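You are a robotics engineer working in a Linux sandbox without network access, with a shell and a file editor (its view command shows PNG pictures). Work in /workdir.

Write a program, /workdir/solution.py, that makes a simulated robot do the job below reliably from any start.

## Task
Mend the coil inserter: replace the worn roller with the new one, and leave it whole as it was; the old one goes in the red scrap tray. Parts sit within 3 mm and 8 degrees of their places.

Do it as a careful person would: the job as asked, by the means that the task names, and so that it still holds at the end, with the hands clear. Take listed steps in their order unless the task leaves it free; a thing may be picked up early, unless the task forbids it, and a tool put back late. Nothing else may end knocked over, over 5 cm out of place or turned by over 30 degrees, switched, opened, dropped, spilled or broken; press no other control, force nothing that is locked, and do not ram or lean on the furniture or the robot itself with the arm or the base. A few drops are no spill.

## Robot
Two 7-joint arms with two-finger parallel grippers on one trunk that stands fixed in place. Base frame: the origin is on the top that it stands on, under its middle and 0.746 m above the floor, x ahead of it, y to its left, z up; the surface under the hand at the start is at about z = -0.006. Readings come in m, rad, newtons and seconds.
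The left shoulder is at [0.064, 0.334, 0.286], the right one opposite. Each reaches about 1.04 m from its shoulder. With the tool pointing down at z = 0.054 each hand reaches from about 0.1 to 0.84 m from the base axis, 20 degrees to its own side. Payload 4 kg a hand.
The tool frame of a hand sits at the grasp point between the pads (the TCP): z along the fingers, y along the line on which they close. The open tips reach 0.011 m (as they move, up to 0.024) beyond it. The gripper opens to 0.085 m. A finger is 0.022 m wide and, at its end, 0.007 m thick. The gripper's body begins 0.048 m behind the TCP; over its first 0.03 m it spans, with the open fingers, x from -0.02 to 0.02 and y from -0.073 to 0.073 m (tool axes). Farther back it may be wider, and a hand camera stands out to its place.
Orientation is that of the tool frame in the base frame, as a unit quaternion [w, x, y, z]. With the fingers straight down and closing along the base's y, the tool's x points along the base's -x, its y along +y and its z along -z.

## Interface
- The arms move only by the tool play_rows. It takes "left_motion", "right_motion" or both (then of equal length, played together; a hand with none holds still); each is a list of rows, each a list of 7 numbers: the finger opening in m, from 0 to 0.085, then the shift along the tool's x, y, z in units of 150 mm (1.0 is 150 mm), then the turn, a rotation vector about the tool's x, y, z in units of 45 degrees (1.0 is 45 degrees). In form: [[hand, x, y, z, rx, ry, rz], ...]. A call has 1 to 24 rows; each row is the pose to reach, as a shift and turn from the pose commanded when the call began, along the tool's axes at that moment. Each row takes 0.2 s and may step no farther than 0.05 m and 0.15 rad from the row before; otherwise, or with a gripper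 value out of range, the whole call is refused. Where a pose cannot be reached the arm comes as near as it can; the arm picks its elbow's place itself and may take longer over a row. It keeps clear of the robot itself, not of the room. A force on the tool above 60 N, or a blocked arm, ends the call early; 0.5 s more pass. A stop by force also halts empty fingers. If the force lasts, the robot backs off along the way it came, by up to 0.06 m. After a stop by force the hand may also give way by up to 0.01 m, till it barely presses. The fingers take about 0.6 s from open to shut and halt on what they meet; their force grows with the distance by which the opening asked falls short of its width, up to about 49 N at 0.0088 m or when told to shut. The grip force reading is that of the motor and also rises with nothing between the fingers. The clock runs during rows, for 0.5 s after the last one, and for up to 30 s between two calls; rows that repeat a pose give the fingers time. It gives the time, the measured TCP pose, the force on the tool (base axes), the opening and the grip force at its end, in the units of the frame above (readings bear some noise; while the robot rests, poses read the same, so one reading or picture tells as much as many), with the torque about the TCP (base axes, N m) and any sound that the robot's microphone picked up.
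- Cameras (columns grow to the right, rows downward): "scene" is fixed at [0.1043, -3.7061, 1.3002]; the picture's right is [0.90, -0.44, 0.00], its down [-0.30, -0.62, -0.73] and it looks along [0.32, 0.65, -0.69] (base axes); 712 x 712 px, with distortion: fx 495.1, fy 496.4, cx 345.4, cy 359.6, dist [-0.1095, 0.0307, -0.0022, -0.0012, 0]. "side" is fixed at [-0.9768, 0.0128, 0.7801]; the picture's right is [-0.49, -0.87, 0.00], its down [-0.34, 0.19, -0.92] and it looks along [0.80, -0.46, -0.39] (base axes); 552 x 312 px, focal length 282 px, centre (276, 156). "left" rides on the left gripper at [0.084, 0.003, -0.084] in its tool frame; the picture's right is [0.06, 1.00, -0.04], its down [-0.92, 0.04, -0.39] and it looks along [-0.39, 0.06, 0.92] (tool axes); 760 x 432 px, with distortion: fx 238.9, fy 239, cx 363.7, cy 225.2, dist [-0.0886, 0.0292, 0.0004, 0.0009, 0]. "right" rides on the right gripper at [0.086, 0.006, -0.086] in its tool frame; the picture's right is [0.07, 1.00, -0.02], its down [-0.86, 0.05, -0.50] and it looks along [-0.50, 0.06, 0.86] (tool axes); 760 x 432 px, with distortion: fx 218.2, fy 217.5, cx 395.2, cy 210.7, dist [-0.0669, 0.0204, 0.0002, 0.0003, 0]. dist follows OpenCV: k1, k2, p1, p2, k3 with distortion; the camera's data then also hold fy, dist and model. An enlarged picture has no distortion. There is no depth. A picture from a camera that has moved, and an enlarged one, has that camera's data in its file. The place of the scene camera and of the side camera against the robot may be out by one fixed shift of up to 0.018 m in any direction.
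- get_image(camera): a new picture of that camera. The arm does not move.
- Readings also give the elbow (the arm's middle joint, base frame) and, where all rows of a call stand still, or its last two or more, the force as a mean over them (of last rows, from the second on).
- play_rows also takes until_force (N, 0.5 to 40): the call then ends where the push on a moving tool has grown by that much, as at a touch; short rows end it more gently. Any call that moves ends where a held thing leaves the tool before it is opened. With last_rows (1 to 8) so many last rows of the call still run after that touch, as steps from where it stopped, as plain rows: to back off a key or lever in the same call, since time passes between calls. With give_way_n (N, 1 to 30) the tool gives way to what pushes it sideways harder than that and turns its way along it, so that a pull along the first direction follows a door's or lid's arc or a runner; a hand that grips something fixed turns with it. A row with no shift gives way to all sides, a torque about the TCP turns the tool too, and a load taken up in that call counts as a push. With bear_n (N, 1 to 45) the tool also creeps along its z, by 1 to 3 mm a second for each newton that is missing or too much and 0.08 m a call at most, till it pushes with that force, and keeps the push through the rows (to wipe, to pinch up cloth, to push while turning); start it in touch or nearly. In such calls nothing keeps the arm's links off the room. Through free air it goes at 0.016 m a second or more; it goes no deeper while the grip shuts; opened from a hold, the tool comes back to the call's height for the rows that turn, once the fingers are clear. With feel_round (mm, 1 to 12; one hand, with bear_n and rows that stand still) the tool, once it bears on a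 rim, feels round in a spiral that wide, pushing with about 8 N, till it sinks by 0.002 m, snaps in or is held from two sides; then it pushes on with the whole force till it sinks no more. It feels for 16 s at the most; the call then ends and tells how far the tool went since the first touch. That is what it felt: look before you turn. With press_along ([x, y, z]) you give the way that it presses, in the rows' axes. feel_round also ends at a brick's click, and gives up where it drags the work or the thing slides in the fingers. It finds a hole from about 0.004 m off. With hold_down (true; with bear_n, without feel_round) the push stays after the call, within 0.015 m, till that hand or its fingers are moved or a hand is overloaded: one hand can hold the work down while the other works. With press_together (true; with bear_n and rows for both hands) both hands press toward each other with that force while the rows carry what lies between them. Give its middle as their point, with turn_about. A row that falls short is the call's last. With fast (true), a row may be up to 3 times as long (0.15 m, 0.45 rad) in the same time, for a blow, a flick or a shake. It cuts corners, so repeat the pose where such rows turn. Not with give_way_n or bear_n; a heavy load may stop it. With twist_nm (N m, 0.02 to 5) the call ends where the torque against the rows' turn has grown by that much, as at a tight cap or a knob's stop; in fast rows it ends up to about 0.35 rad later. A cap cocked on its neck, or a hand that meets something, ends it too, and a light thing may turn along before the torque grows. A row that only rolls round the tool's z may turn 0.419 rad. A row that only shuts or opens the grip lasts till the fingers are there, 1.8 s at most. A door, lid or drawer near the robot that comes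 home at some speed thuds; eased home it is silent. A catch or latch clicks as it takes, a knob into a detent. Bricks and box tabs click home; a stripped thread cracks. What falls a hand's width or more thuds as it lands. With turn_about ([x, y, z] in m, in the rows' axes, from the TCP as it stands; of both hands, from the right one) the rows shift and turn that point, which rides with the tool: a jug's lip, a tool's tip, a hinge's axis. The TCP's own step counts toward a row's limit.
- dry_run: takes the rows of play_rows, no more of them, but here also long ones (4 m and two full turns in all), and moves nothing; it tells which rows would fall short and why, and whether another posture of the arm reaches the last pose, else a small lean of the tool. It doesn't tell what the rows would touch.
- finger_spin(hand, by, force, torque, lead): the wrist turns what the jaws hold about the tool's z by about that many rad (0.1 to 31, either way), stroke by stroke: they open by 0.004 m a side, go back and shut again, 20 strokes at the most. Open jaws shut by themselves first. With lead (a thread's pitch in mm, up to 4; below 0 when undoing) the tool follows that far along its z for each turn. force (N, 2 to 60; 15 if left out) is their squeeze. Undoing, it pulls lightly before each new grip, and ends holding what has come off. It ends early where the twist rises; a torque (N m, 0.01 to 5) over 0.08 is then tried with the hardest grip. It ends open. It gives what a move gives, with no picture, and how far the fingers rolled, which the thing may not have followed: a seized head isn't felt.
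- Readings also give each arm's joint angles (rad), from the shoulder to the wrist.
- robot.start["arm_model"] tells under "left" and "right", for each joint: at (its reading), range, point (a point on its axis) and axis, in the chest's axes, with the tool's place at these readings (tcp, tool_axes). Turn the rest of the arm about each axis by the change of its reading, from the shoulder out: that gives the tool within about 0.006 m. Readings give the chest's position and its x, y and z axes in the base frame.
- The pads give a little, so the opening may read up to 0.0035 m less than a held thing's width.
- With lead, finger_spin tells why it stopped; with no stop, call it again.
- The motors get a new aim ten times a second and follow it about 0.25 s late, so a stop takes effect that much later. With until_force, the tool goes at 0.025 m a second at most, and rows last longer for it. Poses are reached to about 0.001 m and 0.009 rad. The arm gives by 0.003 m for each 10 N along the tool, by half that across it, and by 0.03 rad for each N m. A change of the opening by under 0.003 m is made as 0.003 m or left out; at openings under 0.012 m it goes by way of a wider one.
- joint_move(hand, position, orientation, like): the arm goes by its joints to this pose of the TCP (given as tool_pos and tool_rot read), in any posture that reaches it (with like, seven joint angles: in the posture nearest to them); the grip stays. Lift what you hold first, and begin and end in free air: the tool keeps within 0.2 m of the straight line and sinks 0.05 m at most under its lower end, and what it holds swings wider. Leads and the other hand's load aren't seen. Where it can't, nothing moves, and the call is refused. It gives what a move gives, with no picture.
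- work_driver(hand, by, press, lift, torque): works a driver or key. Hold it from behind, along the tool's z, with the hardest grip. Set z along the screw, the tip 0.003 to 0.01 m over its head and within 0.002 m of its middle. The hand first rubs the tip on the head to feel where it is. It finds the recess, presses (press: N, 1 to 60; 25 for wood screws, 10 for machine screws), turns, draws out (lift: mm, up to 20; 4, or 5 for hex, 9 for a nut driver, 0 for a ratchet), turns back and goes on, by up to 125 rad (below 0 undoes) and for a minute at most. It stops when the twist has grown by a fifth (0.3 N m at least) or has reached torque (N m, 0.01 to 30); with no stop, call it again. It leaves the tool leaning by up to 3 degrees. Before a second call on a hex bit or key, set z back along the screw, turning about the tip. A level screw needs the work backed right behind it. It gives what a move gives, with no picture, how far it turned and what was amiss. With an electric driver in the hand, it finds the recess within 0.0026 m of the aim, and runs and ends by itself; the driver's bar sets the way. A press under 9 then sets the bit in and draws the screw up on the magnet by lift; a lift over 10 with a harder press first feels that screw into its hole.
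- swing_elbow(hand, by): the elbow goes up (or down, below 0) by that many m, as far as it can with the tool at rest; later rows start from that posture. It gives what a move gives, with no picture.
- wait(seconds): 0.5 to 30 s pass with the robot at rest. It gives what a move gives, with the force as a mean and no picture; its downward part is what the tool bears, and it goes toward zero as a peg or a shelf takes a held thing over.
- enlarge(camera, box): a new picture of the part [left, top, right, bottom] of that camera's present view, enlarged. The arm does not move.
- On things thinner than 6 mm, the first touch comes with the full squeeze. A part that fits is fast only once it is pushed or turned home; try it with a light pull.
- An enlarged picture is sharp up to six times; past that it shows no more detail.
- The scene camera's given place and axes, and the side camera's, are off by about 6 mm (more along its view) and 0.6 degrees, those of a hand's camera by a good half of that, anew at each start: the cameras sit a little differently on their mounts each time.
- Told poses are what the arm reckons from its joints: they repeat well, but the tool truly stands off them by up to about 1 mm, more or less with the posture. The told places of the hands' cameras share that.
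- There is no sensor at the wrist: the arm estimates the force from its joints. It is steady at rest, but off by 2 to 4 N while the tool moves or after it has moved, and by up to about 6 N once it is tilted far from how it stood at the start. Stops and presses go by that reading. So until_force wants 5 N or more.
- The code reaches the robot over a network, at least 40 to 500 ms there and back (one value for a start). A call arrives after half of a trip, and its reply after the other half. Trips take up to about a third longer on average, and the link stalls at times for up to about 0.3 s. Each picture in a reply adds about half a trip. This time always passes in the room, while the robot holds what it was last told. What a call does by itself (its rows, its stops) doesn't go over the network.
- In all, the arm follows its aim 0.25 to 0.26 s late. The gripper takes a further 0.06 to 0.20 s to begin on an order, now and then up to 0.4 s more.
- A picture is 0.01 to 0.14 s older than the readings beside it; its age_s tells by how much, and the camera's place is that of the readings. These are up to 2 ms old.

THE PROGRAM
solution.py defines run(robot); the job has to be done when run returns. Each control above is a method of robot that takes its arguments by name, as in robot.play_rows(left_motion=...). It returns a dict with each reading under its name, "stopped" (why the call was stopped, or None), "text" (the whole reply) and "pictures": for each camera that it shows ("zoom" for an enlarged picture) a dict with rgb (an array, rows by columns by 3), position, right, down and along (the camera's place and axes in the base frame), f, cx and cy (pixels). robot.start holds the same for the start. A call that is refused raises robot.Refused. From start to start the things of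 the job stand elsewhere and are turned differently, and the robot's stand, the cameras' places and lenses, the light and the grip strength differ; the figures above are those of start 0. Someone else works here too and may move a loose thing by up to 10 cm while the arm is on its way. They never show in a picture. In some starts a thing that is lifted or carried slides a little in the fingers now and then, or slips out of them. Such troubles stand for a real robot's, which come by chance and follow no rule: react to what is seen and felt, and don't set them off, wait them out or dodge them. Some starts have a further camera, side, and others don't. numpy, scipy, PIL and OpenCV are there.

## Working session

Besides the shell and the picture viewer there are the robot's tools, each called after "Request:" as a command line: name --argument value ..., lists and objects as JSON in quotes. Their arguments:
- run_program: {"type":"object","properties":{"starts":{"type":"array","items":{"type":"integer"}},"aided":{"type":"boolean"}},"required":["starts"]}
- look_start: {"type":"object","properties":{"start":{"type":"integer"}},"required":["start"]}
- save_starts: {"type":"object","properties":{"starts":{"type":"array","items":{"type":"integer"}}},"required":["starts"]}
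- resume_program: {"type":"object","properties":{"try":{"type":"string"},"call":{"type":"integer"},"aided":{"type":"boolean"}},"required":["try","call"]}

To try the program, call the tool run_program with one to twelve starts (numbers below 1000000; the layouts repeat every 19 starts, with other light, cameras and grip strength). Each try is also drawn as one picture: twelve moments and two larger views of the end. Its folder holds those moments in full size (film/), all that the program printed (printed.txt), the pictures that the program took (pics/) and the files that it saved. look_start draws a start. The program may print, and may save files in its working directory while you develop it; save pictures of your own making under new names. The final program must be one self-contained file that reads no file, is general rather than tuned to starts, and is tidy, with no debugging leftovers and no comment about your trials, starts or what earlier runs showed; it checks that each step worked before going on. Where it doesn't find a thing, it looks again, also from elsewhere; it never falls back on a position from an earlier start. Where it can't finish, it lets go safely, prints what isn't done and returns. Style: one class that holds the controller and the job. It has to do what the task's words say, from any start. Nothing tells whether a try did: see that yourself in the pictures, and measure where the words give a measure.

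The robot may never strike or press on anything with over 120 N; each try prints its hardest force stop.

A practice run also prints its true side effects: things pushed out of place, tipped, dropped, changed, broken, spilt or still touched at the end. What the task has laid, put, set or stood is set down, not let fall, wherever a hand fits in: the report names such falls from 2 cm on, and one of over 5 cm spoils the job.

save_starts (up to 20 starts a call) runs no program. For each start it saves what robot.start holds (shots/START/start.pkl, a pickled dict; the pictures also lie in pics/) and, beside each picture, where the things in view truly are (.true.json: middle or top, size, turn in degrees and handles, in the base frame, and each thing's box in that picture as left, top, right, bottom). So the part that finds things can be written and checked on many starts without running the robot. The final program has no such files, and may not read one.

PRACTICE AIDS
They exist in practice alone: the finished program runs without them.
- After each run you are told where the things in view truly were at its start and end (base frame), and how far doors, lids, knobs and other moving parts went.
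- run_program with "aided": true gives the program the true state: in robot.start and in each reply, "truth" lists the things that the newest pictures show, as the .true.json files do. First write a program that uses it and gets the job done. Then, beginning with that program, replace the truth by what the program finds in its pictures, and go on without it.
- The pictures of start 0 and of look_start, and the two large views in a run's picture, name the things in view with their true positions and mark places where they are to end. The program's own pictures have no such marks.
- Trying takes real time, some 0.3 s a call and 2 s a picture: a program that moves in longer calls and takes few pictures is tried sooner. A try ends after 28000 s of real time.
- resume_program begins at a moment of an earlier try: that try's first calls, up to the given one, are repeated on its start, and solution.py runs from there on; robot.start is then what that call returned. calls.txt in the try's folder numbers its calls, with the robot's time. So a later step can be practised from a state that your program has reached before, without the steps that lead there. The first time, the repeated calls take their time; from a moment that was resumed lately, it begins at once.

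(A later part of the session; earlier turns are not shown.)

```bash
cd /workdir; cat dev/head.py
```

```text
"""Replace the worn roller of the coil inserter.

The two bearing clips are pulled and stood on the bench, the worn roller is laid in the red
tray, the new one is lowered into the bearings and the clips are pressed home again. Things
are located by fitting their outlines to the edges in the hand cameras' pictures.

Lengths are in metres and angles in radians; poses are 4 x 4 matrices in the base frame.
"""
import functools
import itertools
from types import SimpleNamespace

import cv2
import numpy as np
from numpy.lib.stride_tricks import sliding_window_view
from numpy.linalg import inv, norm
from scipy.ndimage import maximum_filter1d, uniform_filter1d
from scipy.spatial.transform import Rotation

OPEN = 0.085                    # widest finger opening
FINGER_PLAY = 0.016             # by how much the fingers open wider than what they take
WRIST_REACH = (0.252, 0.73)     # usable distances from shoulder to wrist
SURVEY_HEIGHT = 0.37            # tool height that clears the leaflets
SEARCH_HEIGHT = 0.23            # tool height for a closer look at the bench
CLEAR_HEIGHT = 0.165            # tool height that clears the inserter
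CLUTTER_HEIGHT = 0.032          # the small things on the bench are no taller
TOUCH = 6                       # N, felt as contact
LIFT = 20                       # N, the hardest pull on a loose part
HARDEST_PUSH = 50               # N, on a clip
GOOD_FIT = 0.6                  # share of an outline that has to lie on edges
FOUND_FIT = 0.72                # share that tells a thing from others that look like it
SURE_FIT = 0.88                 # share that makes a further search needless
PLAN_STEP = 0.002               # pixel size of pictures redrawn as seen from above
CHART_STEP = 0.001              # cell size and width of the map of heights
CHART_SIZE = 1600
STENCIL_STEP = 0.0014           # pixel size and width of the clip's stencils
STENCIL_SIZE = 38
TRIES = 10


# ---------------------------------------------------------------------------- poses

def frame(shift=(0, 0, 0), turn=(0, 0, 0)):
    pose = np.eye(4)
    pose[:3, :3] = Rotation.from_rotvec(turn).as_matrix()
    pose[:3, 3] = shift
    return pose


def apply(pose, points):
    return np.asarray(points) @ pose[:3, :3].T + pose[:3, 3]


def raised(pose, height):
    return frame((0, 0, height)) @ pose


def heading(pose):
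    return np.arctan2(pose[1, 0], pose[0, 0])


def distance(a, b):
    return norm(a[:3, 3] - b[:3, 3])


def angle(a, b):
    return np.arccos(np.clip((np.sum(a[:3, :3] * b[:3, :3]) - 1) / 2, -1, 1))


def facing(direction, along=(1, 0, 0)):
    """Axes with z in the given direction and x as near as can be to along."""
    z = direction / norm(direction)
    y = np.cross(z, along) / norm(np.cross(z, along))
    return np.c_[np.cross(y, z), y, z]


def square_frame(centre, along, upward):
    """The pose with x in the given direction and z as near as can be to upward."""
    pose = frame(centre)
    pose[:3, :3] = facing(np.cross(along, np.cross(upward, along)), along)
    return pose


def sighted_at(eye, point, height):
    """The place at that height on the line of sight from the eye through the point."""
    return eye + (point - eye) * (height - eye[2]) / (point[2] - eye[2])


def in_line(eye, pose, other):
    """Whether two poses appear at the same place from the eye."""
    return norm(sighted_at(eye, pose[:3, 3], other[2, 3]) - other[:3, 3]) < 0.012


FINGERS_DOWN = frame(turn=(0, np.pi, 0))
HALF_TURN = frame(turn=(0, 0, np.pi))


def hand_pose(position, yaw, roll=0.0, pitch=0.0):
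    """A tool pose with the fingers down, leaning by roll and by pitch about the closing line."""
    turn = Rotation.from_euler("ZXY", (yaw, roll, pitch)).as_rotvec()
    return frame(position, turn) @ FINGERS_DOWN


def hand_angles(pose):
    return Rotation.from_matrix((pose @ FINGERS_DOWN)[:3, :3]).as_euler("ZXY")


# ---------------------------------------------------------------------------- shapes
# A shape is a list of convex solids, each with the way it stands out from its background.
# The inserter and its parts share one scale, which is measured. Its frame sits in the middle
# of the roller, with x along the roller and y toward the motor housing.

def block(size, centre=(0, 0, 0), radius=0.0):
    """Points that span a box, with its edges rounded to the radius."""
    signs = np.array(list(itertools.product((-1, 1), repeat=3)))
    if not radius:
        return signs * np.array(size) / 2 + centre
    octant = np.array([k for k in itertools.product(range(4), repeat=3) if sum(k) == 3])
    corner = np.array(size) / 2 - radius + radius * octant / norm(octant, axis=1)[:, None]
    return (signs[:, None] * corner).reshape(-1, 3) + centre


def rod(start, end, radius, chamfer):
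    """Points that span a chamfered cylinder along x."""
    rings = ((start, radius - chamfer), (start + chamfer, radius),
             (end - chamfer, radius), (end, radius - chamfer))
    return np.array([(x, r * np.cos(a), r * np.sin(a))
                     for x, r in rings for a in np.arange(32) * np.pi / 16])


def basin(size, radius, draft):
    """Points that span a box with round corners, narrower at the bottom by the draft."""
    x, y, z = np.array(size) / 2 - (radius, radius, 0)
    return np.array([(i * (x + r * np.cos(a)), j * (y + r * np.sin(a)), height)
                     for r, height in ((radius, z), (radius - draft, -z))
                     for a in np.arange(5) * np.pi / 8 for i in (-1, 1) for j in (-1, 1)])


AXLE_HEIGHT = 0.066
DECK_HEIGHT = 0.038
ROLLER_RADIUS = 0.018
WALL_LINE = 0.3                 # the wall stands at least this far behind the roller
BODY = [block((0.22, 0.11, DECK_HEIGHT), (0, 0.02, -0.047)),
        block((0.21, 0.029, 0.056), (0, 0.0595, 0))]
BEARINGS = [block((0.023, 0.036, 0.046), (x, 0, -0.005)) for x in (-0.0885, 0.0885)]
# The room to leave behind the inserter, for the leaning leaflets and for the wall.
BACKDROP = [block((3, 1, 0), (0, y + 0.5, top - AXLE_HEIGHT)) for y, top in
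            ((0.13, 0.05), (0.145, 0.1), (0.16, 0.15), (0.18, 0.21), (0.2, 0.29), (WALL_LINE, 1))]
CLIP_SEATS = ((-0.085, 0, 0.026), (0.085, 0, 0.026))
CAP = block((0.016, 0.036, 0.016), radius=0.002)
TONGUE = np.r_[block((0.014, 0.0098, 0.012), (0, 0, -0.0112)),
               block((0.014, 0.0068, 0), (0, 0, -0.0201))]
CLIP = [(CAP, "dark"), (TONGUE, "dark")]
SHAFTS = [(rod(x, x + 0.0218, 0.0049, 0.0003), "any") for x in (-0.0948, 0.073)]
DRUM = rod(-0.075, 0.075, ROLLER_RADIUS, 0.0018)
WORN_ROLLER = [(DRUM, "any")] + SHAFTS
NEW_ROLLER = [(DRUM, "warm")] + SHAFTS
VENTS = [(block((0.003, 0.019, 0), (0.0014 + 0.01 * k, 0.0595, 0.0287)), "dark")
         for k in range(-6, 7)]
PRONGS = [block((0.016, 0.0108, 0), (0, y, -0.008)) for y in (-0.0126, 0.0126)]
TRAY_SIZE = np.array((0.238, 0.091, 0.028))
TRAY_FLOOR = 0.004
TRAY = [(basin(TRAY_SIZE, 0.009, 0.005), "warm")]
TRAY_WALLS = [block(size, side * (TRAY_SIZE - size) / 2) for side in (-1, 1)
              for size in (TRAY_SIZE * (0.02, 1, 1), TRAY_SIZE * (1, 0.05, 1))]
# How a clip can lie: on its tongue, on either side, leaning on either end, or upside down.
CLIP_RESTS = np.radians(((0, 0, 0), (0, 90, 0), (0, -90, 0), (41, 0, 0), (-41, 0, 0), (0, 180, 0)))


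def fingertip(opening):
    """How far the tips reach beyond the grasp point; they swing on links 57 mm long."""
    return np.sqrt(0.057 ** 2 - (opening / 2 - 0.005) ** 2) - 0.0322


def pad_shape(opening):
    """The rubber pads and the light edges of their backing plates, in the tool frame."""
    tip, shape = fingertip(opening), []
    edge = [(0.006 + 0.005 * np.cos(a), tip - 0.005 + 0.005 * np.sin(a))
            for a in np.linspace(0, np.pi / 2, 7)] + [(0.011, tip - 0.0375)]
    for side in (-1, 1):
        face, joint, back = side * (opening / 2 + np.array((0.0003, 0.0018, 0.0068)))
        rubber = [(s * x, y, z) for x, z in edge for s in (-1, 1) for y in (face, joint)]
        plate = [(x, y, z) for x, z in edge if x > 0.009 for y in (joint, back)]
        shape += [(np.array(rubber), "dark"), (np.array(plate), "any")]
    return shape


def gripper_solids(opening):
    """Palm, fingers and finger links, in the tool frame."""
    tip, half = fingertip(opening), opening / 2
    solids = [block((0.08, 0.08, 0.02), (0, 0, -0.08))]
    for side in (-1, 1):
        solids.append(np.concatenate(
            [block((0.024, thick, 0), (0, side * (half + thick / 2), tip - back))
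             for back, thick in ((0, 0.008), (0.012, 0.009), (0.022, 0.013), (0.04, 0.016))]))
        solids.append(np.r_[block((0.04, 0.026, 0.012), (0, side * (half + 0.014), tip - 0.042)),
                            block((0.04, 0.066, 0.01), (0, side * 0.04, -0.075))])
    return solids


@functools.cache
def hand_points(opening):
    """Points on the gripper, its camera and the wrist, which have to stay off the things below."""
    gripper = np.concatenate(gripper_solids(opening))
    body = np.concatenate([block((0.04, 0.06, 0.03), (0.082, 0, -0.095))]
                          + [block((0.12, 0.08, 0), (-0.01, 0, -z / 100)) for z in range(12, 34, 3)])
    return np.unique(np.r_[gripper, gripper * (0, 1, 1), body, body * (1, 0, 1)], axis=0)


def chart_cells(points):
    return np.round(points[:, :2] / CHART_STEP + CHART_SIZE / 2).astype(np.int32)


# ---------------------------------------------------------------------------- outline fitting

def camera_view(picture):
    """A picture with its gradients, its camera and, as covers, the solids that hide part of it."""
    image = cv2.GaussianBlur(np.asarray(picture["rgb"], np.float32), (0, 0), 0.9)
    return SimpleNamespace(
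        image=image, dx=cv2.Sobel(image, -1, 1, 0) / 8, dy=cv2.Sobel(image, -1, 0, 1) / 8,
        eye=np.array(picture["position"]),
        axes=np.c_[picture["right"], picture["down"], picture["along"]],
        focal=np.array((picture["f"], picture.get("fy", picture["f"]))),
        centre=np.array((picture["cx"], picture["cy"])) - 0.5,
        dist=picture.get("dist", np.zeros(5)), extent=np.array(image.shape[1::-1]), covers=[])


def pinhole(view, points):
    local = (points - view.eye) @ view.axes
    return local[:, :2] / np.maximum(local[:, 2:], 1e-3)


def project(view, points):
    x, y = np.clip(pinhole(view, points), -4, 4).T
    k1, k2, p1, p2, k3 = view.dist
    r = x * x + y * y
    gain = 1 + r * (k1 + r * (k2 + r * k3))
    return np.c_[x * gain + 2 * p1 * x * y + p2 * (r + 2 * x * x),
                 y * gain + 2 * p2 * x * y + p1 * (r + 2 * y * y)] * view.focal + view.centre


def in_picture(view, pixels, border=3):
    return ((pixels > border) & (pixels < view.extent - 1 - border)).all(axis=-1)


def sample(image, pixels):
    return cv2.remap(image, pixels.astype(np.float32), None, cv2.INTER_LINEAR)


def silhouette(view, solid):
    """The outline of a convex solid: corner indices, corners, side lengths and side normals."""
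    flat = (pinhole(view, solid) * view.focal).astype(np.float32)
    order = cv2.convexHull(flat, returnPoints=False).ravel()
    sides = np.roll(flat[order], -1, axis=0) - flat[order]
    lengths = norm(sides, axis=1) + 1e-9
    return order, flat[order], lengths, sides[:, ::-1] * (1, -1) / lengths[:, None]


def outside(view, points, hull):
    """By how many pixels the points appear outside a silhouette."""
    _, corners, _, normals = hull
    return ((pinhole(view, points) * view.focal) @ normals.T - (corners * normals).sum(1)).max(1)


def outline(view, solids, count=260):
    """Evenly spread marks on the visible outline of the solids, and the share that is visible.

    A mark is its solid's number, two vertex numbers and its place between these vertices.
    """
    hulls = [silhouette(view, solid) for solid in solids]
    spacing = max(1.5, sum(hull[2].sum() for hull in hulls) / count)
    marks, base = [], 0
    for number, (order, _, lengths, _) in enumerate(hulls):
        run = np.r_[0, np.cumsum(lengths)]
        along = np.arange((0.1 + 0.618 * number) % 1 * spacing, run[-1], spacing)
        side = np.searchsorted(run, along) - 1
        marks.append(np.c_[np.full(len(side), number), base + order[side],
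                           base + np.roll(order, -1)[side], (along - run[side]) / lengths[side]])
        base += len(solids[number])
    marks = np.concatenate(marks)
    points = mark_points(marks, np.concatenate(solids))
    for number, hull in enumerate(hulls):
        keep = (marks[:, 0] == number) | (outside(view, points, hull) > -1)
        marks, points = marks[keep], points[keep]
    seen = in_picture(view, project(view, points))
    for cover in view.covers:
        seen &= outside(view, points, silhouette(view, cover)) > 2
    return marks[seen], seen.sum() / max(len(seen), 1)


def mark_points(marks, vertices, nudge=0.0):
    first, second = vertices[marks[:, 1].astype(int)], vertices[marks[:, 2].astype(int)]
    return first + (marks[:, 3:] + nudge) * (second - first)


def edge_profiles(view, pixels, normals, tones, reach):
    """Edge strength along each normal, counting only edges that suit the mark's tone."""
    line = pixels[:, None] + np.arange(-reach, reach + 1)[:, None] * normals[:, None]
    dx, dy = sample(view.dx, line), sample(view.dy, line)
    nx, ny = normals.T[:, :, None, None]
    across, along = dx * nx + dy * ny, dy * nx - dx * ny
    vivid = 2 * np.eye(3) - 1 / 3
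    strength = (norm(across @ vivid, axis=2) - norm(along @ vivid, axis=2)) / np.sqrt(3)
    for tone, mix in (("dark", np.ones(3) / 3), ("warm", np.array((-0.7, 0.45, 0.25)))):
        rows = tones == tone
        strength[rows] = across[rows] @ mix - np.abs(along[rows] @ mix)
    return np.maximum(strength, 0)


def edge_peaks(profiles):
    """The weight of each edge in the profiles and its exact offset from their middle."""
    before, after = np.roll(profiles, 1, axis=1), np.roll(profiles, -1, axis=1)
    peak = (profiles >= maximum_filter1d(profiles, 5, axis=1)) & (profiles > 1)
    fraction = (after - before) / (2 * np.maximum(2 * profiles - before - after, 1e-6))
    offsets = np.arange(profiles.shape[1]) - profiles.shape[1] // 2 + np.clip(fraction, -0.5, 0.5)
    return peak * profiles / (profiles + 2.5), offsets


def best_step(weights, slopes):
    """The step within the unit box that puts most marks on edges, sought from coarse to fine."""
    random = np.random.default_rng(0)
    count, size = slopes.shape
    steps, cell = random.uniform(-1, 1, (8000, size)), 2 / 8000 ** (1 / size)
    reach, pixels = weights.shape[1] // 2, np.sqrt(np.mean(np.sum(slopes ** 2, axis=1)))
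    while True:
        width = 2 * int(0.25 * cell * pixels) + 3
        spread = uniform_filter1d(maximum_filter1d(weights, width, axis=1), width, axis=1)
        at = np.clip(steps @ slopes.T + reach + 0.5, 0, 2 * reach).astype(int)
        score = spread[np.arange(count), at].mean(axis=1) - 0.02 * np.mean(steps ** 2, axis=1)
        steps = steps[np.argsort(-score)[:80]]
        if cell * pixels < 1.5:
            return steps[0]
        near = np.repeat(steps, 30, axis=0)
        steps = np.r_[steps, np.clip(near + random.normal(0, cell / 2.5, near.shape), -1, 1)]
        cell /= 1.7


def polish(step, weights, offsets, slopes, slack):
    """Refine a step by robust least squares; also give the share of marks that are on edges."""
    rows = np.arange(len(slopes))
    for width in (2 * slack, 1.5 * slack, slack, slack):
        misses = offsets - (slopes @ step)[:, None]
        trust = weights * np.exp(-(misses / width[:, None]) ** 2)
        nearest = trust.argmax(axis=1)
        trust, miss = trust[rows, nearest], misses[rows, nearest]
        normal = slopes.T @ (slopes * trust[:, None]) + 4 * np.eye(len(step))
        step = step + np.linalg.solve(normal, slopes.T @ (trust * miss) - 4 * step)
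    return step, np.mean((np.abs(miss) < slack) * np.minimum(weights[rows, nearest] / 0.45, 1))


def fit(views, shape, pose, size, shift, turn, grow=(), axes=None):
    """Fit a shape to the views' edges.

    It may shift and turn by as much as given, along its own axes or the given ones, and its
    size may change by each row of grow. The result holds its pose and size, the share of its
    outline that is visible and, as support, the share of that which lies on edges.
    """
    to_own = np.eye(3) if axes is None else axes.T @ pose[:3, :3]
    freedom = np.zeros((6 + len(grow), 9))
    freedom[:3, :3], freedom[3:6, 3:6] = np.diag(shift) @ to_own, np.diag(turn) @ to_own
    freedom[6:, 6:] = np.reshape(grow, (-1, 3))
    freedom = freedom[freedom.any(axis=1)]
    points = np.concatenate([solid for solid, _ in shape])
    cuts = np.cumsum([len(solid) for solid, _ in shape])[:-1]
    tones = np.array([tone for _, tone in shape])

    def placed(change):
        return apply(pose @ frame(change[:3], change[3:6]), points * size * (1 + change[6:]))

    change = np.zeros(9)
    for moves in (freedom, freedom / 4):
        vertices = placed(change)
        outlines = [outline(view, np.split(vertices, cuts)) for view in views]
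        if min(len(marks) for marks, _ in outlines) < 20:
            return SimpleNamespace(pose=pose, size=size, support=0.0, visible=0.0)
        slopes, slack, probes = [], [], []
        for view, (marks, _) in zip(views, outlines):
            spots = mark_points(marks, vertices)
            pixels = project(view, spots)
            sides = project(view, mark_points(marks, vertices, 0.01)) - pixels
            normals = sides[:, ::-1] * (1, -1) / (norm(sides, axis=1)[:, None] + 1e-12)
            moved = [project(view, mark_points(marks, placed(change + m / 10))) for m in moves]
            slopes.append(10 * ((moved - pixels) * normals).sum(axis=2).T)
            slack.append(np.maximum(1.3, 0.0004 * view.focal[0] / norm(spots - view.eye, axis=1)))
            probes.append((view, pixels, normals, tones[marks[:, 0].astype(int)]))
        slopes = np.concatenate(slopes)
        reach = int(min(np.abs(slopes).sum(axis=1).max(), 200)) + 5
        weights, offsets = edge_peaks(np.concatenate([edge_profiles(*p, reach) for p in probes]))
        step, support = polish(best_step(weights, slopes), weights, offsets, slopes,
                               np.concatenate(slack))
        change = change + step @ moves
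    return SimpleNamespace(pose=pose @ frame(change[:3], change[3:6]),
                           size=size * (1 + change[6:]), support=support,
                           visible=min(share for _, share in outlines))


def fullest(fits):
    """The fit that has most of its outline on edges."""
    return max(fits, key=lambda one: one.support * one.visible, default=None)


# ---------------------------------------------------------------------------- searching

def plan_view(view, centre, radius):
    """The picture redrawn on the level plane through centre: image, validity and points."""
    ticks = np.arange(-radius, radius + PLAN_STEP / 2, PLAN_STEP)
    grid = np.stack(np.meshgrid(ticks, ticks, 0), axis=-1)[:, :, 0] + centre
    pixels = project(view, grid.reshape(-1, 3)).reshape(len(ticks), -1, 2)
    valid = in_picture(view, pixels)
    for cover in view.covers:
        valid[valid] = outside(view, grid[valid], silhouette(view, cover)) > 2
    return sample(view.image, pixels) + 4, valid, grid


def patch(image, length, width, x=0.0, y=0.0):
    """At each pixel of a plan view, the mean over a rectangle that lies at x, y from it."""
    size = [2 * int(side / PLAN_STEP / 2) + 1 for side in (length, width)]
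    return np.roll(cv2.blur(image, size), (-round(y / PLAN_STEP), -round(x / PLAN_STEP)), (0, 1))


def darkness(image):
    return -np.log(image.max(axis=-1) / 150)


def dullness(image):
    return darkness(image) + image.min(axis=-1) / image.max(axis=-1)


def orangeness(image):
    red, green, blue = np.moveaxis(image, -1, 0)
    return np.minimum(red - green, 2 * (green - blue)) / (red / 2 + 100)


def redness(image):
    red, green, blue = np.moveaxis(image, -1, 0)
    return (red - green - np.abs(green - blue)) / red


def bar_score(length, width, slack):
    """A detector for a bar along x with an edge on all four sides, each within slack."""
    band = 2 * round(slack / PLAN_STEP) + 1

    def score(image):
        dy, dx = np.gradient(image)
        unit, edges = np.hypot(dx, dy) + 0.02, []
        for side in (-1, 1):
            flank = patch((-side * dy - np.abs(dx) / 2) / unit, 0.7 * length, 0, y=side * width / 2)
            end = patch((-side * dx - np.abs(dy) / 2) / unit, 0, 0.6 * width, x=side * length / 2)
            edges += [cv2.dilate(flank, np.ones((band, 1))), cv2.dilate(end, np.ones((1, band)))]
        return np.mean(edges, axis=0) + np.minimum(edges[0], edges[2])
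    return score


def vent_score(image):
    """A detector for the row of vent slots along x."""
    phase = 2 * np.pi * np.arange(image.shape[1]) * PLAN_STEP / 0.01
    detail = image - patch(image, 0.01, 0)
    ripple = np.hypot(*(patch(detail * wave(phase), 0.04, 0.014) for wave in (np.cos, np.sin)))
    row = np.min([patch(ripple, 0, 0, x) for x in (-0.044, 0, 0.044)], axis=0)
    return row - np.mean([patch(ripple, 0.08, 0, y=y) for y in (-0.02, 0.02)], axis=0)


def groove_score(image):
    """A detector for a row of grooves along x, 10 mm apart."""
    phase = 2 * np.pi * np.arange(image.shape[1]) * PLAN_STEP / 0.01
    detail = image - patch(image, 0.01, 0)
    detail /= patch(np.abs(detail), 0.01, 0) + 0.005
    ripple = np.hypot(*(patch(detail * wave(phase), 0.04, 0.014) for wave in (np.cos, np.sin)))
    row = np.min([patch(ripple, 0, 0, x) for x in (-0.04, 0, 0.04)], axis=0)
    middle, *sides = (patch(ripple, 0.08, 0, y=y) for y in (0, -0.03, 0.03))
    return row + middle - np.mean(sides, axis=0)


def scan(view, centre, radius, tint, score, count):
    """The strongest responses of a detector around centre, each with its level pose."""
    image, valid, grid = plan_view(view, centre, radius)
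    if not valid.any():
        return []
    tinted = tint(image)
    tinted = np.where(valid, tinted, np.median(tinted[valid])).astype(np.float32)
    degrees, scores = np.arange(0, 180, 4), []
    for degree in degrees:
        turn = cv2.getRotationMatrix2D(((len(grid) - 1) / 2,) * 2, float(degree), 1)
        turned = cv2.warpAffine(tinted, turn, valid.shape, borderMode=cv2.BORDER_REPLICATE)
        scores.append(cv2.warpAffine(score(turned).astype(np.float32), turn, valid.shape,
                                     flags=cv2.INTER_LINEAR | cv2.WARP_INVERSE_MAP))
    yaws = np.radians(degrees)[np.argmax(scores, axis=0)]
    best = np.max(scores, axis=0) * valid * (norm(grid - centre, axis=2) < radius - 0.04)
    found = []
    while len(found) < count and best.max() > 0:
        at = np.unravel_index(best.argmax(), best.shape)
        found.append((best[at], frame(grid[at], (0, 0, yaws[at]))))
        best[norm(grid - grid[at], axis=2) < 0.035] = 0
    return found


@functools.cache
def clip_stencils():
    """Turns of a clip all round, and for each the directions of the edges that it shows along z."""
    turns = Rotation.from_quat(np.random.default_rng(0).normal(size=(4000, 4))).as_matrix()
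    stencils = []
    for turn in turns:
        mask = np.zeros((4 * STENCIL_SIZE,) * 2, np.float32)
        for solid, _ in CLIP:
            flat = 4 * (solid @ turn[:2].T / STENCIL_STEP + STENCIL_SIZE / 2)
            cv2.fillConvexPoly(mask, cv2.convexHull(flat.astype(np.int32)), 1)
        mask = cv2.resize(mask, (STENCIL_SIZE,) * 2, interpolation=cv2.INTER_AREA)
        edges = np.array(np.gradient(mask))
        stencils.append(edges.ravel() / norm(edges, axis=0).sum())
    return turns, np.array(stencils)


def clip_guesses(view, centres, scale):
    """The poses of a clip that best explain the view around the centres, with their merit."""
    turns, stencils = clip_stencils()
    margin, guesses = 5, []
    width = STENCIL_SIZE + 2 * margin
    ticks = (np.arange(3 * width) + 0.5) / 3 - width / 2
    for centre in centres:
        axes = facing(centre - view.eye)
        across = axes[:, :2].T * STENCIL_STEP * scale
        grid = centre + np.stack(np.meshgrid(ticks, ticks), axis=-1).reshape(-1, 2) @ across
        image = sample(view.image, project(view, grid).reshape(len(ticks), -1, 2))
        image = cv2.resize(image, (width, width), interpolation=cv2.INTER_AREA)
        edges = np.array(np.gradient(dullness(image + 4)))
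        edges /= norm(edges, axis=0) + 0.06
        windows = np.moveaxis(sliding_window_view(edges, (STENCIL_SIZE,) * 2, (1, 2)), 0, 2)
        merits = stencils @ windows.reshape(-1, stencils.shape[1]).T
        for number in np.argsort(-merits.max(axis=1))[:12]:
            row, column = divmod(merits[number].argmax(), 2 * margin + 1)
            pose = frame(centre + np.array((column - margin, row - margin)) @ across)
            pose[:3, :3] = axes @ turns[number]
            guesses.append((merits[number].max(), pose))
    return sorted(guesses, key=lambda guess: -guess[0])[:24]


def roller_guesses(view, centres, along):
    """Poses of a roller that appears at the centres in that direction, level or tilted."""
    return [square_frame(centre, along, view.eye - centre) @ frame(turn=(0, tilt, 0))
            for centre in centres for tilt in (0, -0.3, 0.3, -0.6, 0.6)]


def grooved(view, pose, size):
    """How plainly a drum at that pose shows the worn roller's grooves, from 0 to 1."""
    pose = square_frame(pose[:3, 3], pose[:3, 0], view.eye - pose[:3, 3])
    around, along = np.meshgrid(np.linspace(-0.6, 0.6, 15), np.arange(-65, 65) / 1000)
    points = np.dstack((along, ROLLER_RADIUS * np.sin(around), ROLLER_RADIUS * np.cos(around)))
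    pixels = project(view, apply(pose, points.reshape(-1, 3) * size))
    profile = darkness(sample(view.image, pixels.reshape(*along.shape, 2)) + 4).mean(axis=1)
    ripples = np.fft.rfft((profile - uniform_filter1d(profile, 10))[10:-10].reshape(-1, 10))[:, 1]
    return abs(np.mean(ripples / (np.abs(ripples) + 0.005)))


# ---------------------------------------------------------------------------- the job
```

```bash
cd /workdir; cat dev/wrap.py dev/drop.py dev/mk.sh dev/mkd.sh dev/after.sh dev/ov.py dev/off.py
```

```text
# ---- development logging only
import builtins as _b, pickle as _pk, sys as _sys, time as _time, traceback as _tb
np.set_printoptions(precision=4, suppress=True, linewidth=220)
_LOG = open('log.txt', 'w')
_G = SimpleNamespace(n=0, calls=0, truth=None, job=None, seen={}, fits=0)
def _log(*a): _b.print(*a, file=_LOG, flush=True)
def print(*a):
    _log('PRINT', *a)
    if not str(a[0]).startswith('Trying'): _b.print(*[str(x)[:40] for x in a])
def _stack():
    f = _sys._getframe(2); s = []
    while f:
        if f.f_code.co_name in RollerChange.__dict__ and f.f_code.co_name not in ('run', 'persist', 'drive'): s.append(f.f_code.co_name)
        f = f.f_back
    return '/'.join(s[::-1])
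class _Proxy:
    def __init__(s, r): s._r = r; s.start = r.start; s.Refused = r.Refused
    def __getattr__(s, name):
        fn = getattr(s._r, name)
        def call(**kw):
            r = fn(**kw)
            if name != 'dry_run': _G.calls += 1
            if name in ('get_image', 'enlarge'):
                _G.n += 1; _G.truth = r.get('truth')
                for t in _G.truth or []:
                    if t['name'] in ('new roller', 'worn roller', 'bearing clip', 'red scrap tray'):
                        k = (tuple(np.round(np.array(t['centre']) / .004)), round(t['yaw'] / 4))
                        L = _G.seen.setdefault(t['name'], [])
                        if _G.job.load and norm(t['centre'] - _G.job.tool()[:3, 3]) < .045:
                            _log('      INHAND', t['name'], (apply(inv(_G.job.tool()), t['centre']) * 1e3).round(1), t['yaw'], t['tilt'])
                        elif not any(norm(np.subtract(t['centre'], c)) < .003 for c in L[-3:]):
                            L.append(t['centre']); _log('      TRUTH', t['name'], t['centre'], t['yaw'], t['tilt'])
            elif 'time' in r:
                h = _G.job.arm.name
                _G.heard = r.get('heard')
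                ex = {k: v for k, v in r.items() if not k.startswith(('left_', 'right_', 'chest', 'left joints', 'right joints', 'stopped ')) and k not in ('text', 'time', 'truth', 'pictures', 'stops so far') and v}
                if 'as was asked' in (ex.get('stopped') or ''): ex['stopped'] = 'TOUCH'
                if name == 'swing_elbow': ex = {}
                q = r[h + '_joint angles']
                T = frame(r[h + '_tool_pos'], Rotation.from_quat(np.roll(r[h + '_tool_rot'], -1)).as_rotvec())
                _log(_G.calls, '%.0fs' % r['time'], _stack(), '' if name == 'play_rows' else name, h[0], r[h + '_tool_pos'], np.degrees(hand_angles(T)).round().astype(int), 'F', np.round(r[h + '_wrist_force']).astype(int), 'w', r[h + '_gripper_width'], 'g%.0f' % r[h + '_finger_force'], 'j3,7 %.1f %.1f' % (q[2], q[6]), ex or '')
            return r
        return call
_fit = fit
def fit(views, shape, pose, size, shift, turn, *a, **k):
    t0 = _time.time(); r = _fit(views, shape, pose, size, shift, turn, *a, **k); job = _G.job
    name = 'bearing clip' if shape is CLIP or len(shape) == 1 and shape[0][0] is CAP else 'red scrap tray' if shape is TRAY else 'new roller' if shape[0] is NEW_ROLLER[0] else 'worn roller' if shape[0] is WORN_ROLLER[0] else 'machine' if len(shape) > 10 else 'pads'
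    err = ''
    c = [np.array(t['centre']) for t in (_G.truth or []) if t['name'] == name] if name != 'machine' else _G.mach
    if c:
        p = apply(r.pose, (0, 0, -.006 * job.scale if name == 'bearing clip' else 0))
        err = 'ERR %s' % (min((p - x for x in c), key=norm) * 1e3).round(1)
    _G.fits += 1
    if name == 'worn roller': err += ' g%.2f' % grooved(views[0], r.pose, size)
    _log('    fit', _G.fits, 'pic', _G.n, _stack().split('/')[-1], name, 'sup %.2f vis %.2f' % (r.support, r.visible), r.pose[:3, 3], 'moved', ((r.pose - pose)[:3, 3] * 1e3).round(1), '%.1fdeg' % np.degrees(angle(r.pose, pose)), 'size %.3f %.3f' % tuple(r.size[:2]) if (r.size != size).any() else '', err)
    _G.rec.append(dict(n=_G.fits, name=name, where=_stack(), views=[{**{x: y for x, y in vars(v).items() if x not in ('image', 'dx', 'dy')}} for v in views], shape=shape, pose=pose, size=size, args=(shift, turn, *a), kw=k, res=vars(r), truth=_G.truth))
    return r
_cv = camera_view
def camera_view(picture):
    v = _cv(picture)
    if _G.job is not None:
        v.n = _G.n; cv2.imwrite('p%03d.jpg' % _G.n, np.asarray(picture['rgb'])[..., ::-1], [cv2.IMWRITE_JPEG_QUALITY, 97, cv2.IMWRITE_JPEG_SAMPLING_FACTOR, cv2.IMWRITE_JPEG_SAMPLING_FACTOR_444])
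    return v
_lk = RollerChange.look
def _look(self, *a, **k):
    v = _lk(self, *a, **k)
    _G.views[_G.n] = dict(view={x: y for x, y in vars(v).items() if x not in ('image', 'dx', 'dy')}, truth=_G.truth, where=_stack(), tool=self.tool(), machine=self.machine, scale=self.scale, bench=self.bench)
    return v
RollerChange.look = _look
def run(robot):
    _G.rec = []; _G.views = {}
    _G.mach = [np.array(t['centre']) for t in robot.start.get('truth') or [] if t['name'] == 'worn roller']
    _G.job = RollerChange(_Proxy(robot))
    try: _hook(_G.job) if '_hook' in globals() else _G.job.run()
    except Exception: _log(_tb.format_exc()); raise
    finally:
        _pk.dump((_G.rec, _G.views), open('rec.pkl', 'wb')); _log('cpu', _time.process_time())

def _hook(job):
    rng = np.random.default_rng(int(abs(np.sum(job.state['pictures']['left']['rgb']))) + SEED)
    kinds = {'w': [job.worn], 'n': [job.new], 'c': job.clips}
    left = dict(DROPS)
    travel = RollerChange.travel
    def dropping(self, goal):
        kind = next((k for k, v in kinds.items() if any(self.load is p for p in v)), None)
        if kind and left.get(kind) and _stack().endswith('carry') and rng.random() < CHANCE[kind]:
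            left[kind] -= 1
            rows = self.route(goal); k = int(rng.integers(0, len(rows)))
            self.drive(rows[:max(0, k - 3)])
            arm = self.arm
            steps = [inv(arm.aim) @ p for p in rows[max(0, k - 3):k + 1]]
            R = [np.r_[0, s[:3, 3] / .15, Rotation.from_matrix(s[:3, :3]).as_rotvec() / (np.pi / 4)].tolist() for s in steps]
            R[-1][0] = .06
            self.state = self.robot.play_rows(**{arm.name + '_motion': R}); arm.aim = arm.aim @ steps[-1]
            _log('PRINT FORCED DROP', self.load.name, k, len(rows))
            self.drive([arm.aim]); self.drive([arm.aim] * 3)
            self.lose_load()
        return travel(self, goal)
    RollerChange.travel = dropping
    job.run()
#!/bin/bash
cd /workdir; cat dev/head.py dev/job.py > dev/main.py; cat dev/main.py dev/wrap.py $1 > solution.py; python3 -c "import ast;ast.parse(open('solution.py').read())"
#!/bin/bash
# mkd.sh "w=2,n=1,c=0" SEED
cd /workdir; (echo; echo "DROPS = dict($1); SEED = $2; CHANCE = dict(w=1, n=1, c=${3:-0.5})"; cat dev/drop.py) > /tmp/hook.py; dev/mk.sh /tmp/hook.py
#!/bin/bash
# after.sh RUN PATTERN N [NTH]: log lines after the NTH match, fits of the search thinned out
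n=$(grep -nE "$2" runs/$1/log.txt | sed -n ${4:-1}p | cut -d: -f1)
tail -n +$((n-${B:-1})) runs/$1/log.txt | python3 -c "
import sys,re
best=None
for l in list(sys.stdin)+['']:
    m=re.match(r' +fit \d+ pic (\d+) match .* sup ([\d.]+)',l)
    if best and (not m or m[1]!=best[0]): print(best[2],end=''); best=None
    if m:
        if not best or float(m[2])>best[1]: best=(m[1],float(m[2]),l)
    else: print(l,end='')
" 2>/dev/null | sed -E 's/(refit_clip|pull_clip|scrap_worn_roller|fit_new_roller|get_ready|stand_clip|insert)\///g; s/j3,7 [-0-9.]+ [-0-9.]+//; s/ +/ /g; s/bearing clip/clip/; s/ roller//; s/moved \[[^]]*\] //; s/\[ /[/g' | head -$3 | cut -c1-${W:-150}
import sys,pickle; sys.path.insert(0,'/workdir/dev')
from main import *
def getview(R,d):
    v=SimpleNamespace(**d); im=cv2.imread(f'{R}/p%03d.jpg'%v.n)[...,::-1]; v.raw=im.copy()
    v.image=cv2.GaussianBlur(im.astype(np.float32),(0,0),.9); v.dx=cv2.Sobel(v.image,-1,1,0)/8; v.dy=cv2.Sobel(v.image,-1,0,1)/8; return v
def overlay(v,shape,pose,size,im=None,col=(0,255,0)):
    im=(255*(v.raw/255.)**.7).astype(np.uint8) if im is None else im
    S=[apply(pose,s*size) for s,_ in shape]; m,_=outline(v,S)
    for p in project(v,mark_points(m,np.concatenate(S))): cv2.circle(im,tuple(int(round(x)) for x in p),1,col,-1)
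    return im
def sheet(ims,cols=2,W=760,out='/workdir/pics/v1.png'):
    L=[cv2.resize(i,(W,W*432//760),interpolation=cv2.INTER_AREA) for i in ims]; L+=[L[0]*0]*(-len(L)%cols)
    cv2.imwrite(out,np.vstack([np.hstack(L[k:k+cols]) for k in range(0,len(L),cols)])[...,::-1])
if __name__=='__main__':
    ims=[]
    for a in sys.argv[2:]:
        if '/' in a: R=a; rec,views=pickle.load(open(R+'/rec.pkl','rb')); continue
        if a[0]=='p':
            v=getview(R,views[int(a[1:])]['view']); im=(255*(v.raw/255.)**.7).astype(np.uint8); t=a
        else:
            r=rec[int(a)-1]; v=getview(R,r['views'][-1]); im=overlay(v,r['shape'],r['res']['pose'],r['res']['size']); t='%s %s %.2f'%(a,r['name'],r['res']['support'])
        cv2.putText(im,R.split('_')[-1]+' '+t,(5,22),0,.75,(255,255,0),2); ims.append(im)
    c=int(sys.argv[1]); sheet(ims,c,min(760,1500//c))
from ov import *
import glob,time
np.set_printoptions(precision=3,suppress=True,linewidth=200)
ST=pickle.load(open('/workdir/shots/0/start.pkl','rb'))
def mkjob(d):
    j=RollerChange(SimpleNamespace(start=ST)); j.scale=d['scale']; j.bench=d['bench']; j.place_machine(d['machine']); return j
def load(R): return pickle.load(open(R+'/rec.pkl','rb'))
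NAMES={'bearing clip':lambda j:j.clips[0],'new roller':lambda j:j.new,'worn roller':lambda j:j.worn,'red scrap tray':lambda j:j.tray}
def centre(name,pose,sc): return apply(pose,(0,0,-.006*sc if name=='bearing clip' else 0))
```

```bash
cd /workdir; B=4 dev/after.sh 014_start19 FORCED 45; echo ======; B=3 dev/after.sh 014_start20 FORCED 60
```

```text
36 66s take/close_on/fingers l [0.2479, -0.077, 0.1005] [124 0 0] F [-1 -1 2] w 0.0335 g42 
37 69s take/rise l [0.2484, -0.0763, 0.1369] [124 0 0] F [-1 1 0] w 0.0335 g42 {'heard': 'pop'}
38 70s carry l [0.2136, -0.0871, 0.1144] [124 0 0] F [1 0 2] w 0.0335 g42 
39 72s carry l [0.1606, -0.1041, 0.0691] [123 0 0] F [-1 -1 3] w 0.0605 g0 
PRINT FORCED DROP clip 5 6
40 74s carry l [0.1606, -0.1041, 0.069] [123 0 0] F [-1 -1 2] w 0.0 g33 
PRINT Trying again: the clip has slipped out of the fingers
41 76s back_off/rise l [0.1603, -0.1038, 0.1622] [123 0 0] F [1 -1 1] w 0.0 g34 
42 77s locate/hover/travel l [0.1603, -0.1031, 0.2267] [120 0 0] F [-1 1 0] w 0.0853 g0 
 TRUTH clip [0.147, -0.109, 0.006] -39.0 40
 fit 41 pic 16 fit_part clip sup 1.00 vis 1.00 [0.1444 -0.1116 0.0119] 9.3deg ERR [-0.5 0.2 1.6]
 fit 42 pic 16 fit_part clip sup 0.57 vis 1.00 [0.1568 -0.1161 0.0601] 7.3deg ERR [6.4 -11.4 53. ]
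 fit 43 pic 16 fit_part clip sup 1.00 vis 1.00 [0.1444 -0.1116 0.012 ] 7.2deg ERR [-0.5 0.2 1.7]
 fit 44 pic 16 fit_part clip sup 0.99 vis 1.00 [0.1445 -0.1118 0.0128] 12.9deg ERR [-0.3 0. 2.6]
 fit 45 pic 16 fit_part clip sup 0.58 vis 1.00 [0.1556 -0.1154 0.0565] 4.8deg ERR [5.3 -11. 51. ]
 fit 46 pic 16 fit_part clip sup 0.58 vis 1.00 [0.1588 -0.1175 0.0661] 2.2deg ERR [8.4 -12.9 60.2]
 fit 47 pic 16 fit_part clip sup 0.98 vis 1.00 [0.1442 -0.1115 0.0113] 11.8deg ERR [-0.6 0.3 0.9]
 fit 48 pic 16 fit_part clip sup 0.57 vis 1.00 [0.1544 -0.115 0.0506] 4.6deg ERR [3.9 -10. 42.9]
 fit 49 pic 16 fit_part clip sup 1.00 vis 1.00 [0.1444 -0.1116 0.012 ] 7.1deg ERR [-0.4 0.2 1.7]
 fit 50 pic 16 fit_part clip sup 0.60 vis 1.00 [0.1501 -0.1169 0.0364] 16.5deg ERR [5.4 -4.1 27. ]
 fit 51 pic 16 fit_part clip sup 0.52 vis 1.00 [0.1432 -0.1099 0.0039] 13.8deg ERR [-2.1 1.3 2.8]
 fit 52 pic 16 fit_part clip sup 0.56 vis 1.00 [0.1557 -0.1155 0.056 ] 3.8deg ERR [5.7 -11.2 50.5]
 fit 53 pic 16 fit_part clip sup 1.00 vis 1.00 [0.1444 -0.1117 0.0121] 7.7deg ERR [-0.4 0.2 1.8]
 fit 54 pic 16 fit_part clip sup 0.55 vis 1.00 [0.1608 -0.1185 0.0731] 3.1deg ERR [10.3 -13.8 66.6]
 fit 55 pic 16 fit_part clip sup 0.73 vis 1.00 [0.1464 -0.1135 0.0218] 7.0deg ERR [-2.9 -7.8 19.7]
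 fit 56 pic 16 fit_part clip sup 0.50 vis 1.00 [0.1433 -0.11 0.0045] 13.6deg ERR [-1.9 1.2 3.3]
 fit 57 pic 16 fit_part clip sup 1.00 vis 1.00 [0.1444 -0.1116 0.0119] 9.3deg ERR [-0.5 0.2 1.6]
 fit 58 pic 16 fit_part clip sup 0.99 vis 1.00 [0.1441 -0.1114 0.0108] 16.1deg ERR [-0.7 0.4 0.4]
 fit 59 pic 16 fit_part clip sup 1.00 vis 1.00 [0.1444 -0.1116 0.0118] 12.4deg ERR [-0.5 0.2 1.5]
 fit 60 pic 16 fit_part clip sup 0.52 vis 1.00 [0.1434 -0.1104 0.0015] 4.6deg ERR [-3.5 2. -8.9]
 fit 61 pic 16 fit_part clip sup 0.52 vis 1.00 [0.1531 -0.115 0.0422] 4.3deg ERR [2.6 -9.8 33.9]
 fit 62 pic 16 fit_part clip sup 0.52 vis 1.00 [0.1434 -0.1104 0.0016] 4.5deg ERR [-3.5 2. -8.9]
 fit 63 pic 16 fit_part clip sup 0.73 vis 1.00 [0.1444 -0.1117 0.0122] 5.0deg ERR [-4.7 -5.5 10.5]
 fit 64 pic 16 fit_part clip sup 0.61 vis 1.00 [0.146 -0.1132 0.02 ] 8.3deg ERR [3. -2. 17.3]
45 82s locate/hover/travel l [0.144, -0.1115, 0.2267] [60 0 0] F [1 0 3] w 0.0853 g0 
 fit 65 pic 17 fit_part clip sup 1.00 vis 1.00 [0.1452 -0.112 0.0119] 1.1deg ERR [0.4 -0.1 1.7]
 fit 66 pic 17 fit_part clip sup 1.00 vis 1.00 [0.1452 -0.112 0.0119] 1.1deg ERR [0.4 -0.1 1.7]
 fit 67 pic 17 fit_part clip sup 1.00 vis 1.00 [0.1452 -0.1119 0.0119] 1.0deg ERR [0.4 -0.1 1.6]
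 fit 68 pic 17 fit_part clip sup 1.00 vis 1.00 [0.1452 -0.1119 0.0119] 1.0deg ERR [0.4 -0.1 1.6]
 fit 69 pic 17 fit_part clip sup 1.00 vis 1.00 [0.1452 -0.1119 0.0119] 1.0deg ERR [0.4 -0.1 1.6]
 fit 70 pic 17 fit_part clip sup 1.00 vis 1.00 [0.1452 -0.112 0.0119] 1.0deg ERR [0.4 -0.1 1.6]
 fit 71 pic 17 fit_part clip sup 1.00 vis 1.00 [0.1452 -0.1119 0.0119] 1.0deg ERR [0.4 -0.1 1.6]
 fit 72 pic 17 fit_part clip sup 1.00 vis 1.00 [0.1452 -0.1119 0.0118] 1.2deg ERR [0.4 -0.1 1.5]
 fit 73 pic 17 fit_part clip sup 1.00 vis 1.00 [0.1452 -0.1119 0.0119] 1.1deg ERR [0.4 -0.1 1.6]
 fit 74 pic 17 fit_part clip sup 1.00 vis 1.00 [0.1452 -0.1119 0.0118] 5.3deg ERR [-3.9 -5.8 10.1]
======
36 69s take/rise r [0.3439, -0.0388, 0.1423] [-95 0 0] F [0 -1 0] w 0.036 g37 {'heard': 'pop'}
37 70s carry r [0.3249, -0.0381, 0.1315] [-95 0 0] F [0 -1 0] w 0.036 g37 
38 72s carry r [0.2519, -0.0348, 0.0887] [-95 0 0] F [1 -1 0] w 0.0595 g0 
PRINT FORCED DROP clip 4 6
39 74s carry r [0.2519, -0.0348, 0.0887] [-95 0 0] F [1 -1 0] w 0.0 g28 
PRINT Trying again: the clip has slipped out of the fingers
40 76s back_off/rise r [0.2517, -0.0354, 0.16] [-95 0 0] F [0 -1 -1] w 0.0 g28 
41 77s locate/hover/travel r [0.2516, -0.0356, 0.2253] [-90 0 0] F [0 -1 0] w 0.0852 g0 
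 TRUTH clip [0.273, -0.133, 0.003] -94.0 90
 fit 41 pic 16 fit_part clip sup 0.46 vis 1.00 [0.3494 -0.2689 0.0225] 5.2deg ERR [14.5 -62.1 -58.9]
 fit 42 pic 16 fit_part clip sup 0.20 vis 1.00 [0.3344 -0.2186 0.0686] 16.3deg ERR [8.1 -6.9 -8.5]
 fit 43 pic 16 fit_part clip sup 0.39 vis 1.00 [0.3333 -0.2086 0.0768] 10.5deg ERR [-1.5 1. -4. ]
 fit 44 pic 16 fit_part clip sup 0.47 vis 1.00 [0.3514 -0.277 0.0151] 3.8deg ERR [16.6 -70.5 -66.5]
 fit 45 pic 16 fit_part clip sup 0.41 vis 1.00 [0.3188 -0.1772 0.1127] 13.4deg ERR [-5. 27.9 32.1]
 fit 46 pic 16 fit_part clip sup 0.48 vis 1.00 [0.3401 -0.2366 0.0521] 9.1deg ERR [15.1 -31.6 -32.2]
 fit 47 pic 16 fit_part clip sup 0.40 vis 1.00 [0.3409 -0.2387 0.0502] 4.2deg ERR [12.6 -35.2 -34.7]
 fit 48 pic 16 fit_part clip sup 0.47 vis 1.00 [0.338 -0.2314 0.0567] 9.0deg ERR [8.8 -27.6 -28.6]
 fit 49 pic 16 fit_part clip sup 0.47 vis 1.00 [0.3357 -0.2242 0.0635] 6.7deg ERR [2.2 -13.2 -15. ]
 fit 50 pic 16 fit_part clip sup 0.35 vis 1.00 [0.3617 -0.2982 -0.0012] 15.4deg ERR [38.7 -91. -82.3]
 fit 51 pic 16 fit_part clip sup 0.46 vis 1.00 [0.3406 -0.2376 0.0509] 8.1deg ERR [7.2 -26.5 -27.4]
 fit 52 pic 16 fit_part clip sup 0.27 vis 1.00 [0.3351 -0.2229 0.0648] 11.6deg ERR [1.5 -11.9 -13.8]
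 fit 53 pic 16 fit_part clip sup 0.34 vis 1.00 [0.3376 -0.2308 0.0583] 11.4deg ERR [9. -18.7 -18.4]
 fit 54 pic 16 fit_part clip sup 0.41 vis 1.00 [0.3383 -0.232 0.0559] 7.0deg ERR [10.5 -19.9 -20.9]
 fit 55 pic 16 fit_part clip sup 0.44 vis 1.00 [0.3388 -0.2326 0.0561] 9.7deg ERR [11.4 -20.1 -21.2]
 fit 56 pic 16 fit_part clip sup 0.46 vis 1.00 [0.339 -0.2345 0.0544] 4.1deg ERR [6.8 -22.4 -23.6]
 fit 57 pic 16 fit_part clip sup 0.45 vis 1.00 [0.3382 -0.2316 0.057 ] 4.6deg ERR [6.5 -19.3 -20.7]
 fit 58 pic 16 fit_part clip sup 0.51 vis 1.00 [0.3414 -0.2391 0.0501] 8.8deg ERR [14.1 -26.7 -27.3]
 fit 59 pic 16 fit_part clip sup 0.47 vis 1.00 [0.3422 -0.2418 0.0476] 5.5deg ERR [9.6 -29.9 -30.7]
 fit 60 pic 16 fit_part clip sup 0.46 vis 1.00 [0.3377 -0.2294 0.0589] 2.0deg ERR [6.2 -17.2 -18.7]
 fit 61 pic 16 fit_part clip sup 0.38 vis 1.00 [0.3409 -0.2276 0.0605] 8.6deg ERR [7.6 -22.2 -23.6]
 fit 62 pic 16 fit_part clip sup 0.45 vis 1.00 [0.3348 -0.2174 0.0696] 5.5deg ERR [7.9 -13.6 -15.1]
 fit 63 pic 16 fit_part clip sup 0.44 vis 1.00 [0.3382 -0.2323 0.0564] 10.2deg ERR [13.2 -27.9 -27.3]
 fit 64 pic 16 fit_part clip sup 0.35 vis 1.00 [0.3267 -0.1933 0.0974] 6.7deg ERR [0.6 18.3 20.3]
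 fit 65 pic 17 fit_part clip sup 0.53 vis 1.00 [0.0579 0.0091 0.0796] 3.3deg ERR [-216.3 136.4 75.2]
 fit 66 pic 17 fit_part clip sup 0.43 vis 1.00 [0.0643 0.0072 0.0866] 3.9deg ERR [-211.3 135.7 80.7]
 fit 67 pic 17 fit_part clip sup 0.40 vis 1.00 [0.0334 0.0035 0.0491] 5.4deg ERR [-236.7 134.3 50.9]
 fit 68 pic 17 fit_part clip sup 0.41 vis 1.00 [0.0396 0.0005 0.0588] 5.1deg ERR [-237.6 135. 51.8]
 fit 69 pic 17 fit_part clip sup 0.45 vis 1.00 [0.057 0.0078 0.0777] 2.4deg ERR [-219.5 139.5 69.9]
 fit 70 pic 17 fit_part clip sup 0.38 vis 1.00 [0.041 0.0013 0.0591] 9.1deg ERR [-234.1 131.1 51.5]
 fit 71 pic 17 fit_part clip sup 0.44 vis 1.00 [0.0621 0.0039 0.0835] 3.9deg ERR [-207.4 135.4 85. ]
 fit 72 pic 17 fit_part clip sup 0.51 vis 1.00 [0.0583 0.0025 0.0799] 3.0deg ERR [-216.1 141.1 75.3]
 fit 73 pic 17 fit_part clip sup 0.46 vis 1.00 [0.0641 0.0082 0.0864] 6.3deg ERR [-205.6 144.4 87.2]
 fit 74 pic 17 fit_part clip sup 0.38 vis 1.00 [0.0646 0.0075 0.087 ] 6.6deg ERR [-205.9 145.2 86.9]
 fit 75 pic 17 fit_part clip sup 0.44 vis 1.00 [0.0562 0.0035 0.0768] 3.1deg ERR [-220.2 137.4 69. ]
 fit 76 pic 17 fit_part clip sup 0.46 vis 1.00 [0.045 0.0022 0.0636] 11.7deg ERR [-229.9 131.3 56.5]
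 fit 77 pic 17 fit_part clip sup 0.43 vis 1.00 [0.0263 0.0019 0.0413] 3.4deg ERR [-250.2 130.7 36. ]
 fit 78 pic 17 fit_part clip sup 0.47 vis 1.00 [0.0614 0.0053 0.0827] 2.3deg ERR [-208. 137.3 84.4]
 fit 79 pic 17 fit_part clip sup 0.51 vis 1.00 [0.0604 0.0088 0.0819] 5.3deg ERR [-215.4 146.4 76.2]
 fit 80 pic 17 fit_part clip sup 0.41 vis 1.00 [0.0215 0.0012 0.0356] 4.7deg ERR [-255.1 130. 30.3]
 fit 81 pic 17 fit_part clip sup 0.42 vis 1.00 [0.0355 0.0016 0.0534] 8.7deg ERR [-240.5 133.7 45.3]
 fit 82 pic 17 fit_part clip sup 0.43 vis 1.00 [0.0633 0.0068 0.0855] 5.1deg ERR [-212.8 136.1 79. ]
 fit 83 pic 17 fit_part clip sup 0.36 vis 1.00 [0.0241 0.0017 0.0426] 3.8deg ERR [-244.9 133.8 44. ]
 fit 84 pic 17 fit_part clip sup 0.43 vis 1.00 [0.0372 0.0019 0.0562] 6.9deg ERR [-232.2 136.2 57.8]
 fit 85 pic 17 fit_part clip sup 0.38 vis 1.00 [0.0162 -0.0005 0.0323] 4.6deg ERR [-252. 132. 32.9]
 fit 86 pic 17 fit_part clip sup 0.40 vis 1.00 [0.0316 0.0019 0.0497] 8.3deg ERR [-237.2 132.4 50.3]
 fit 87 pic 17 fit_part clip sup 0.37 vis 1.00 [0.017 -0.0001 0.0326] 9.4deg ERR [-258.4 130.6 24.6]
 fit 88 pic 17 fit_part clip sup 0.44 vis 1.00 [0.0345 0.0015 0.053 ] 5.1deg ERR [-234.7 137.9 53.3]
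 fit 89 pic 18 fit_part clip sup 0.92 vis 1.00 [0.2735 -0.1283 0. ] 14.1deg ERR [0.1 -1.2 -3.1]
 fit 90 pic 18 fit_part clip sup 0.80 vis 1.00 [0.2742 -0.1304 -0.0036] 12.5deg ERR [0.3 -0. -1.3]
 fit 91 pic 18 fit_part clip sup 0.83 vis 1.00 [0.2741 -0.1302 -0.0033] 1.9deg ERR [0.3 0.1 -0.9]
```

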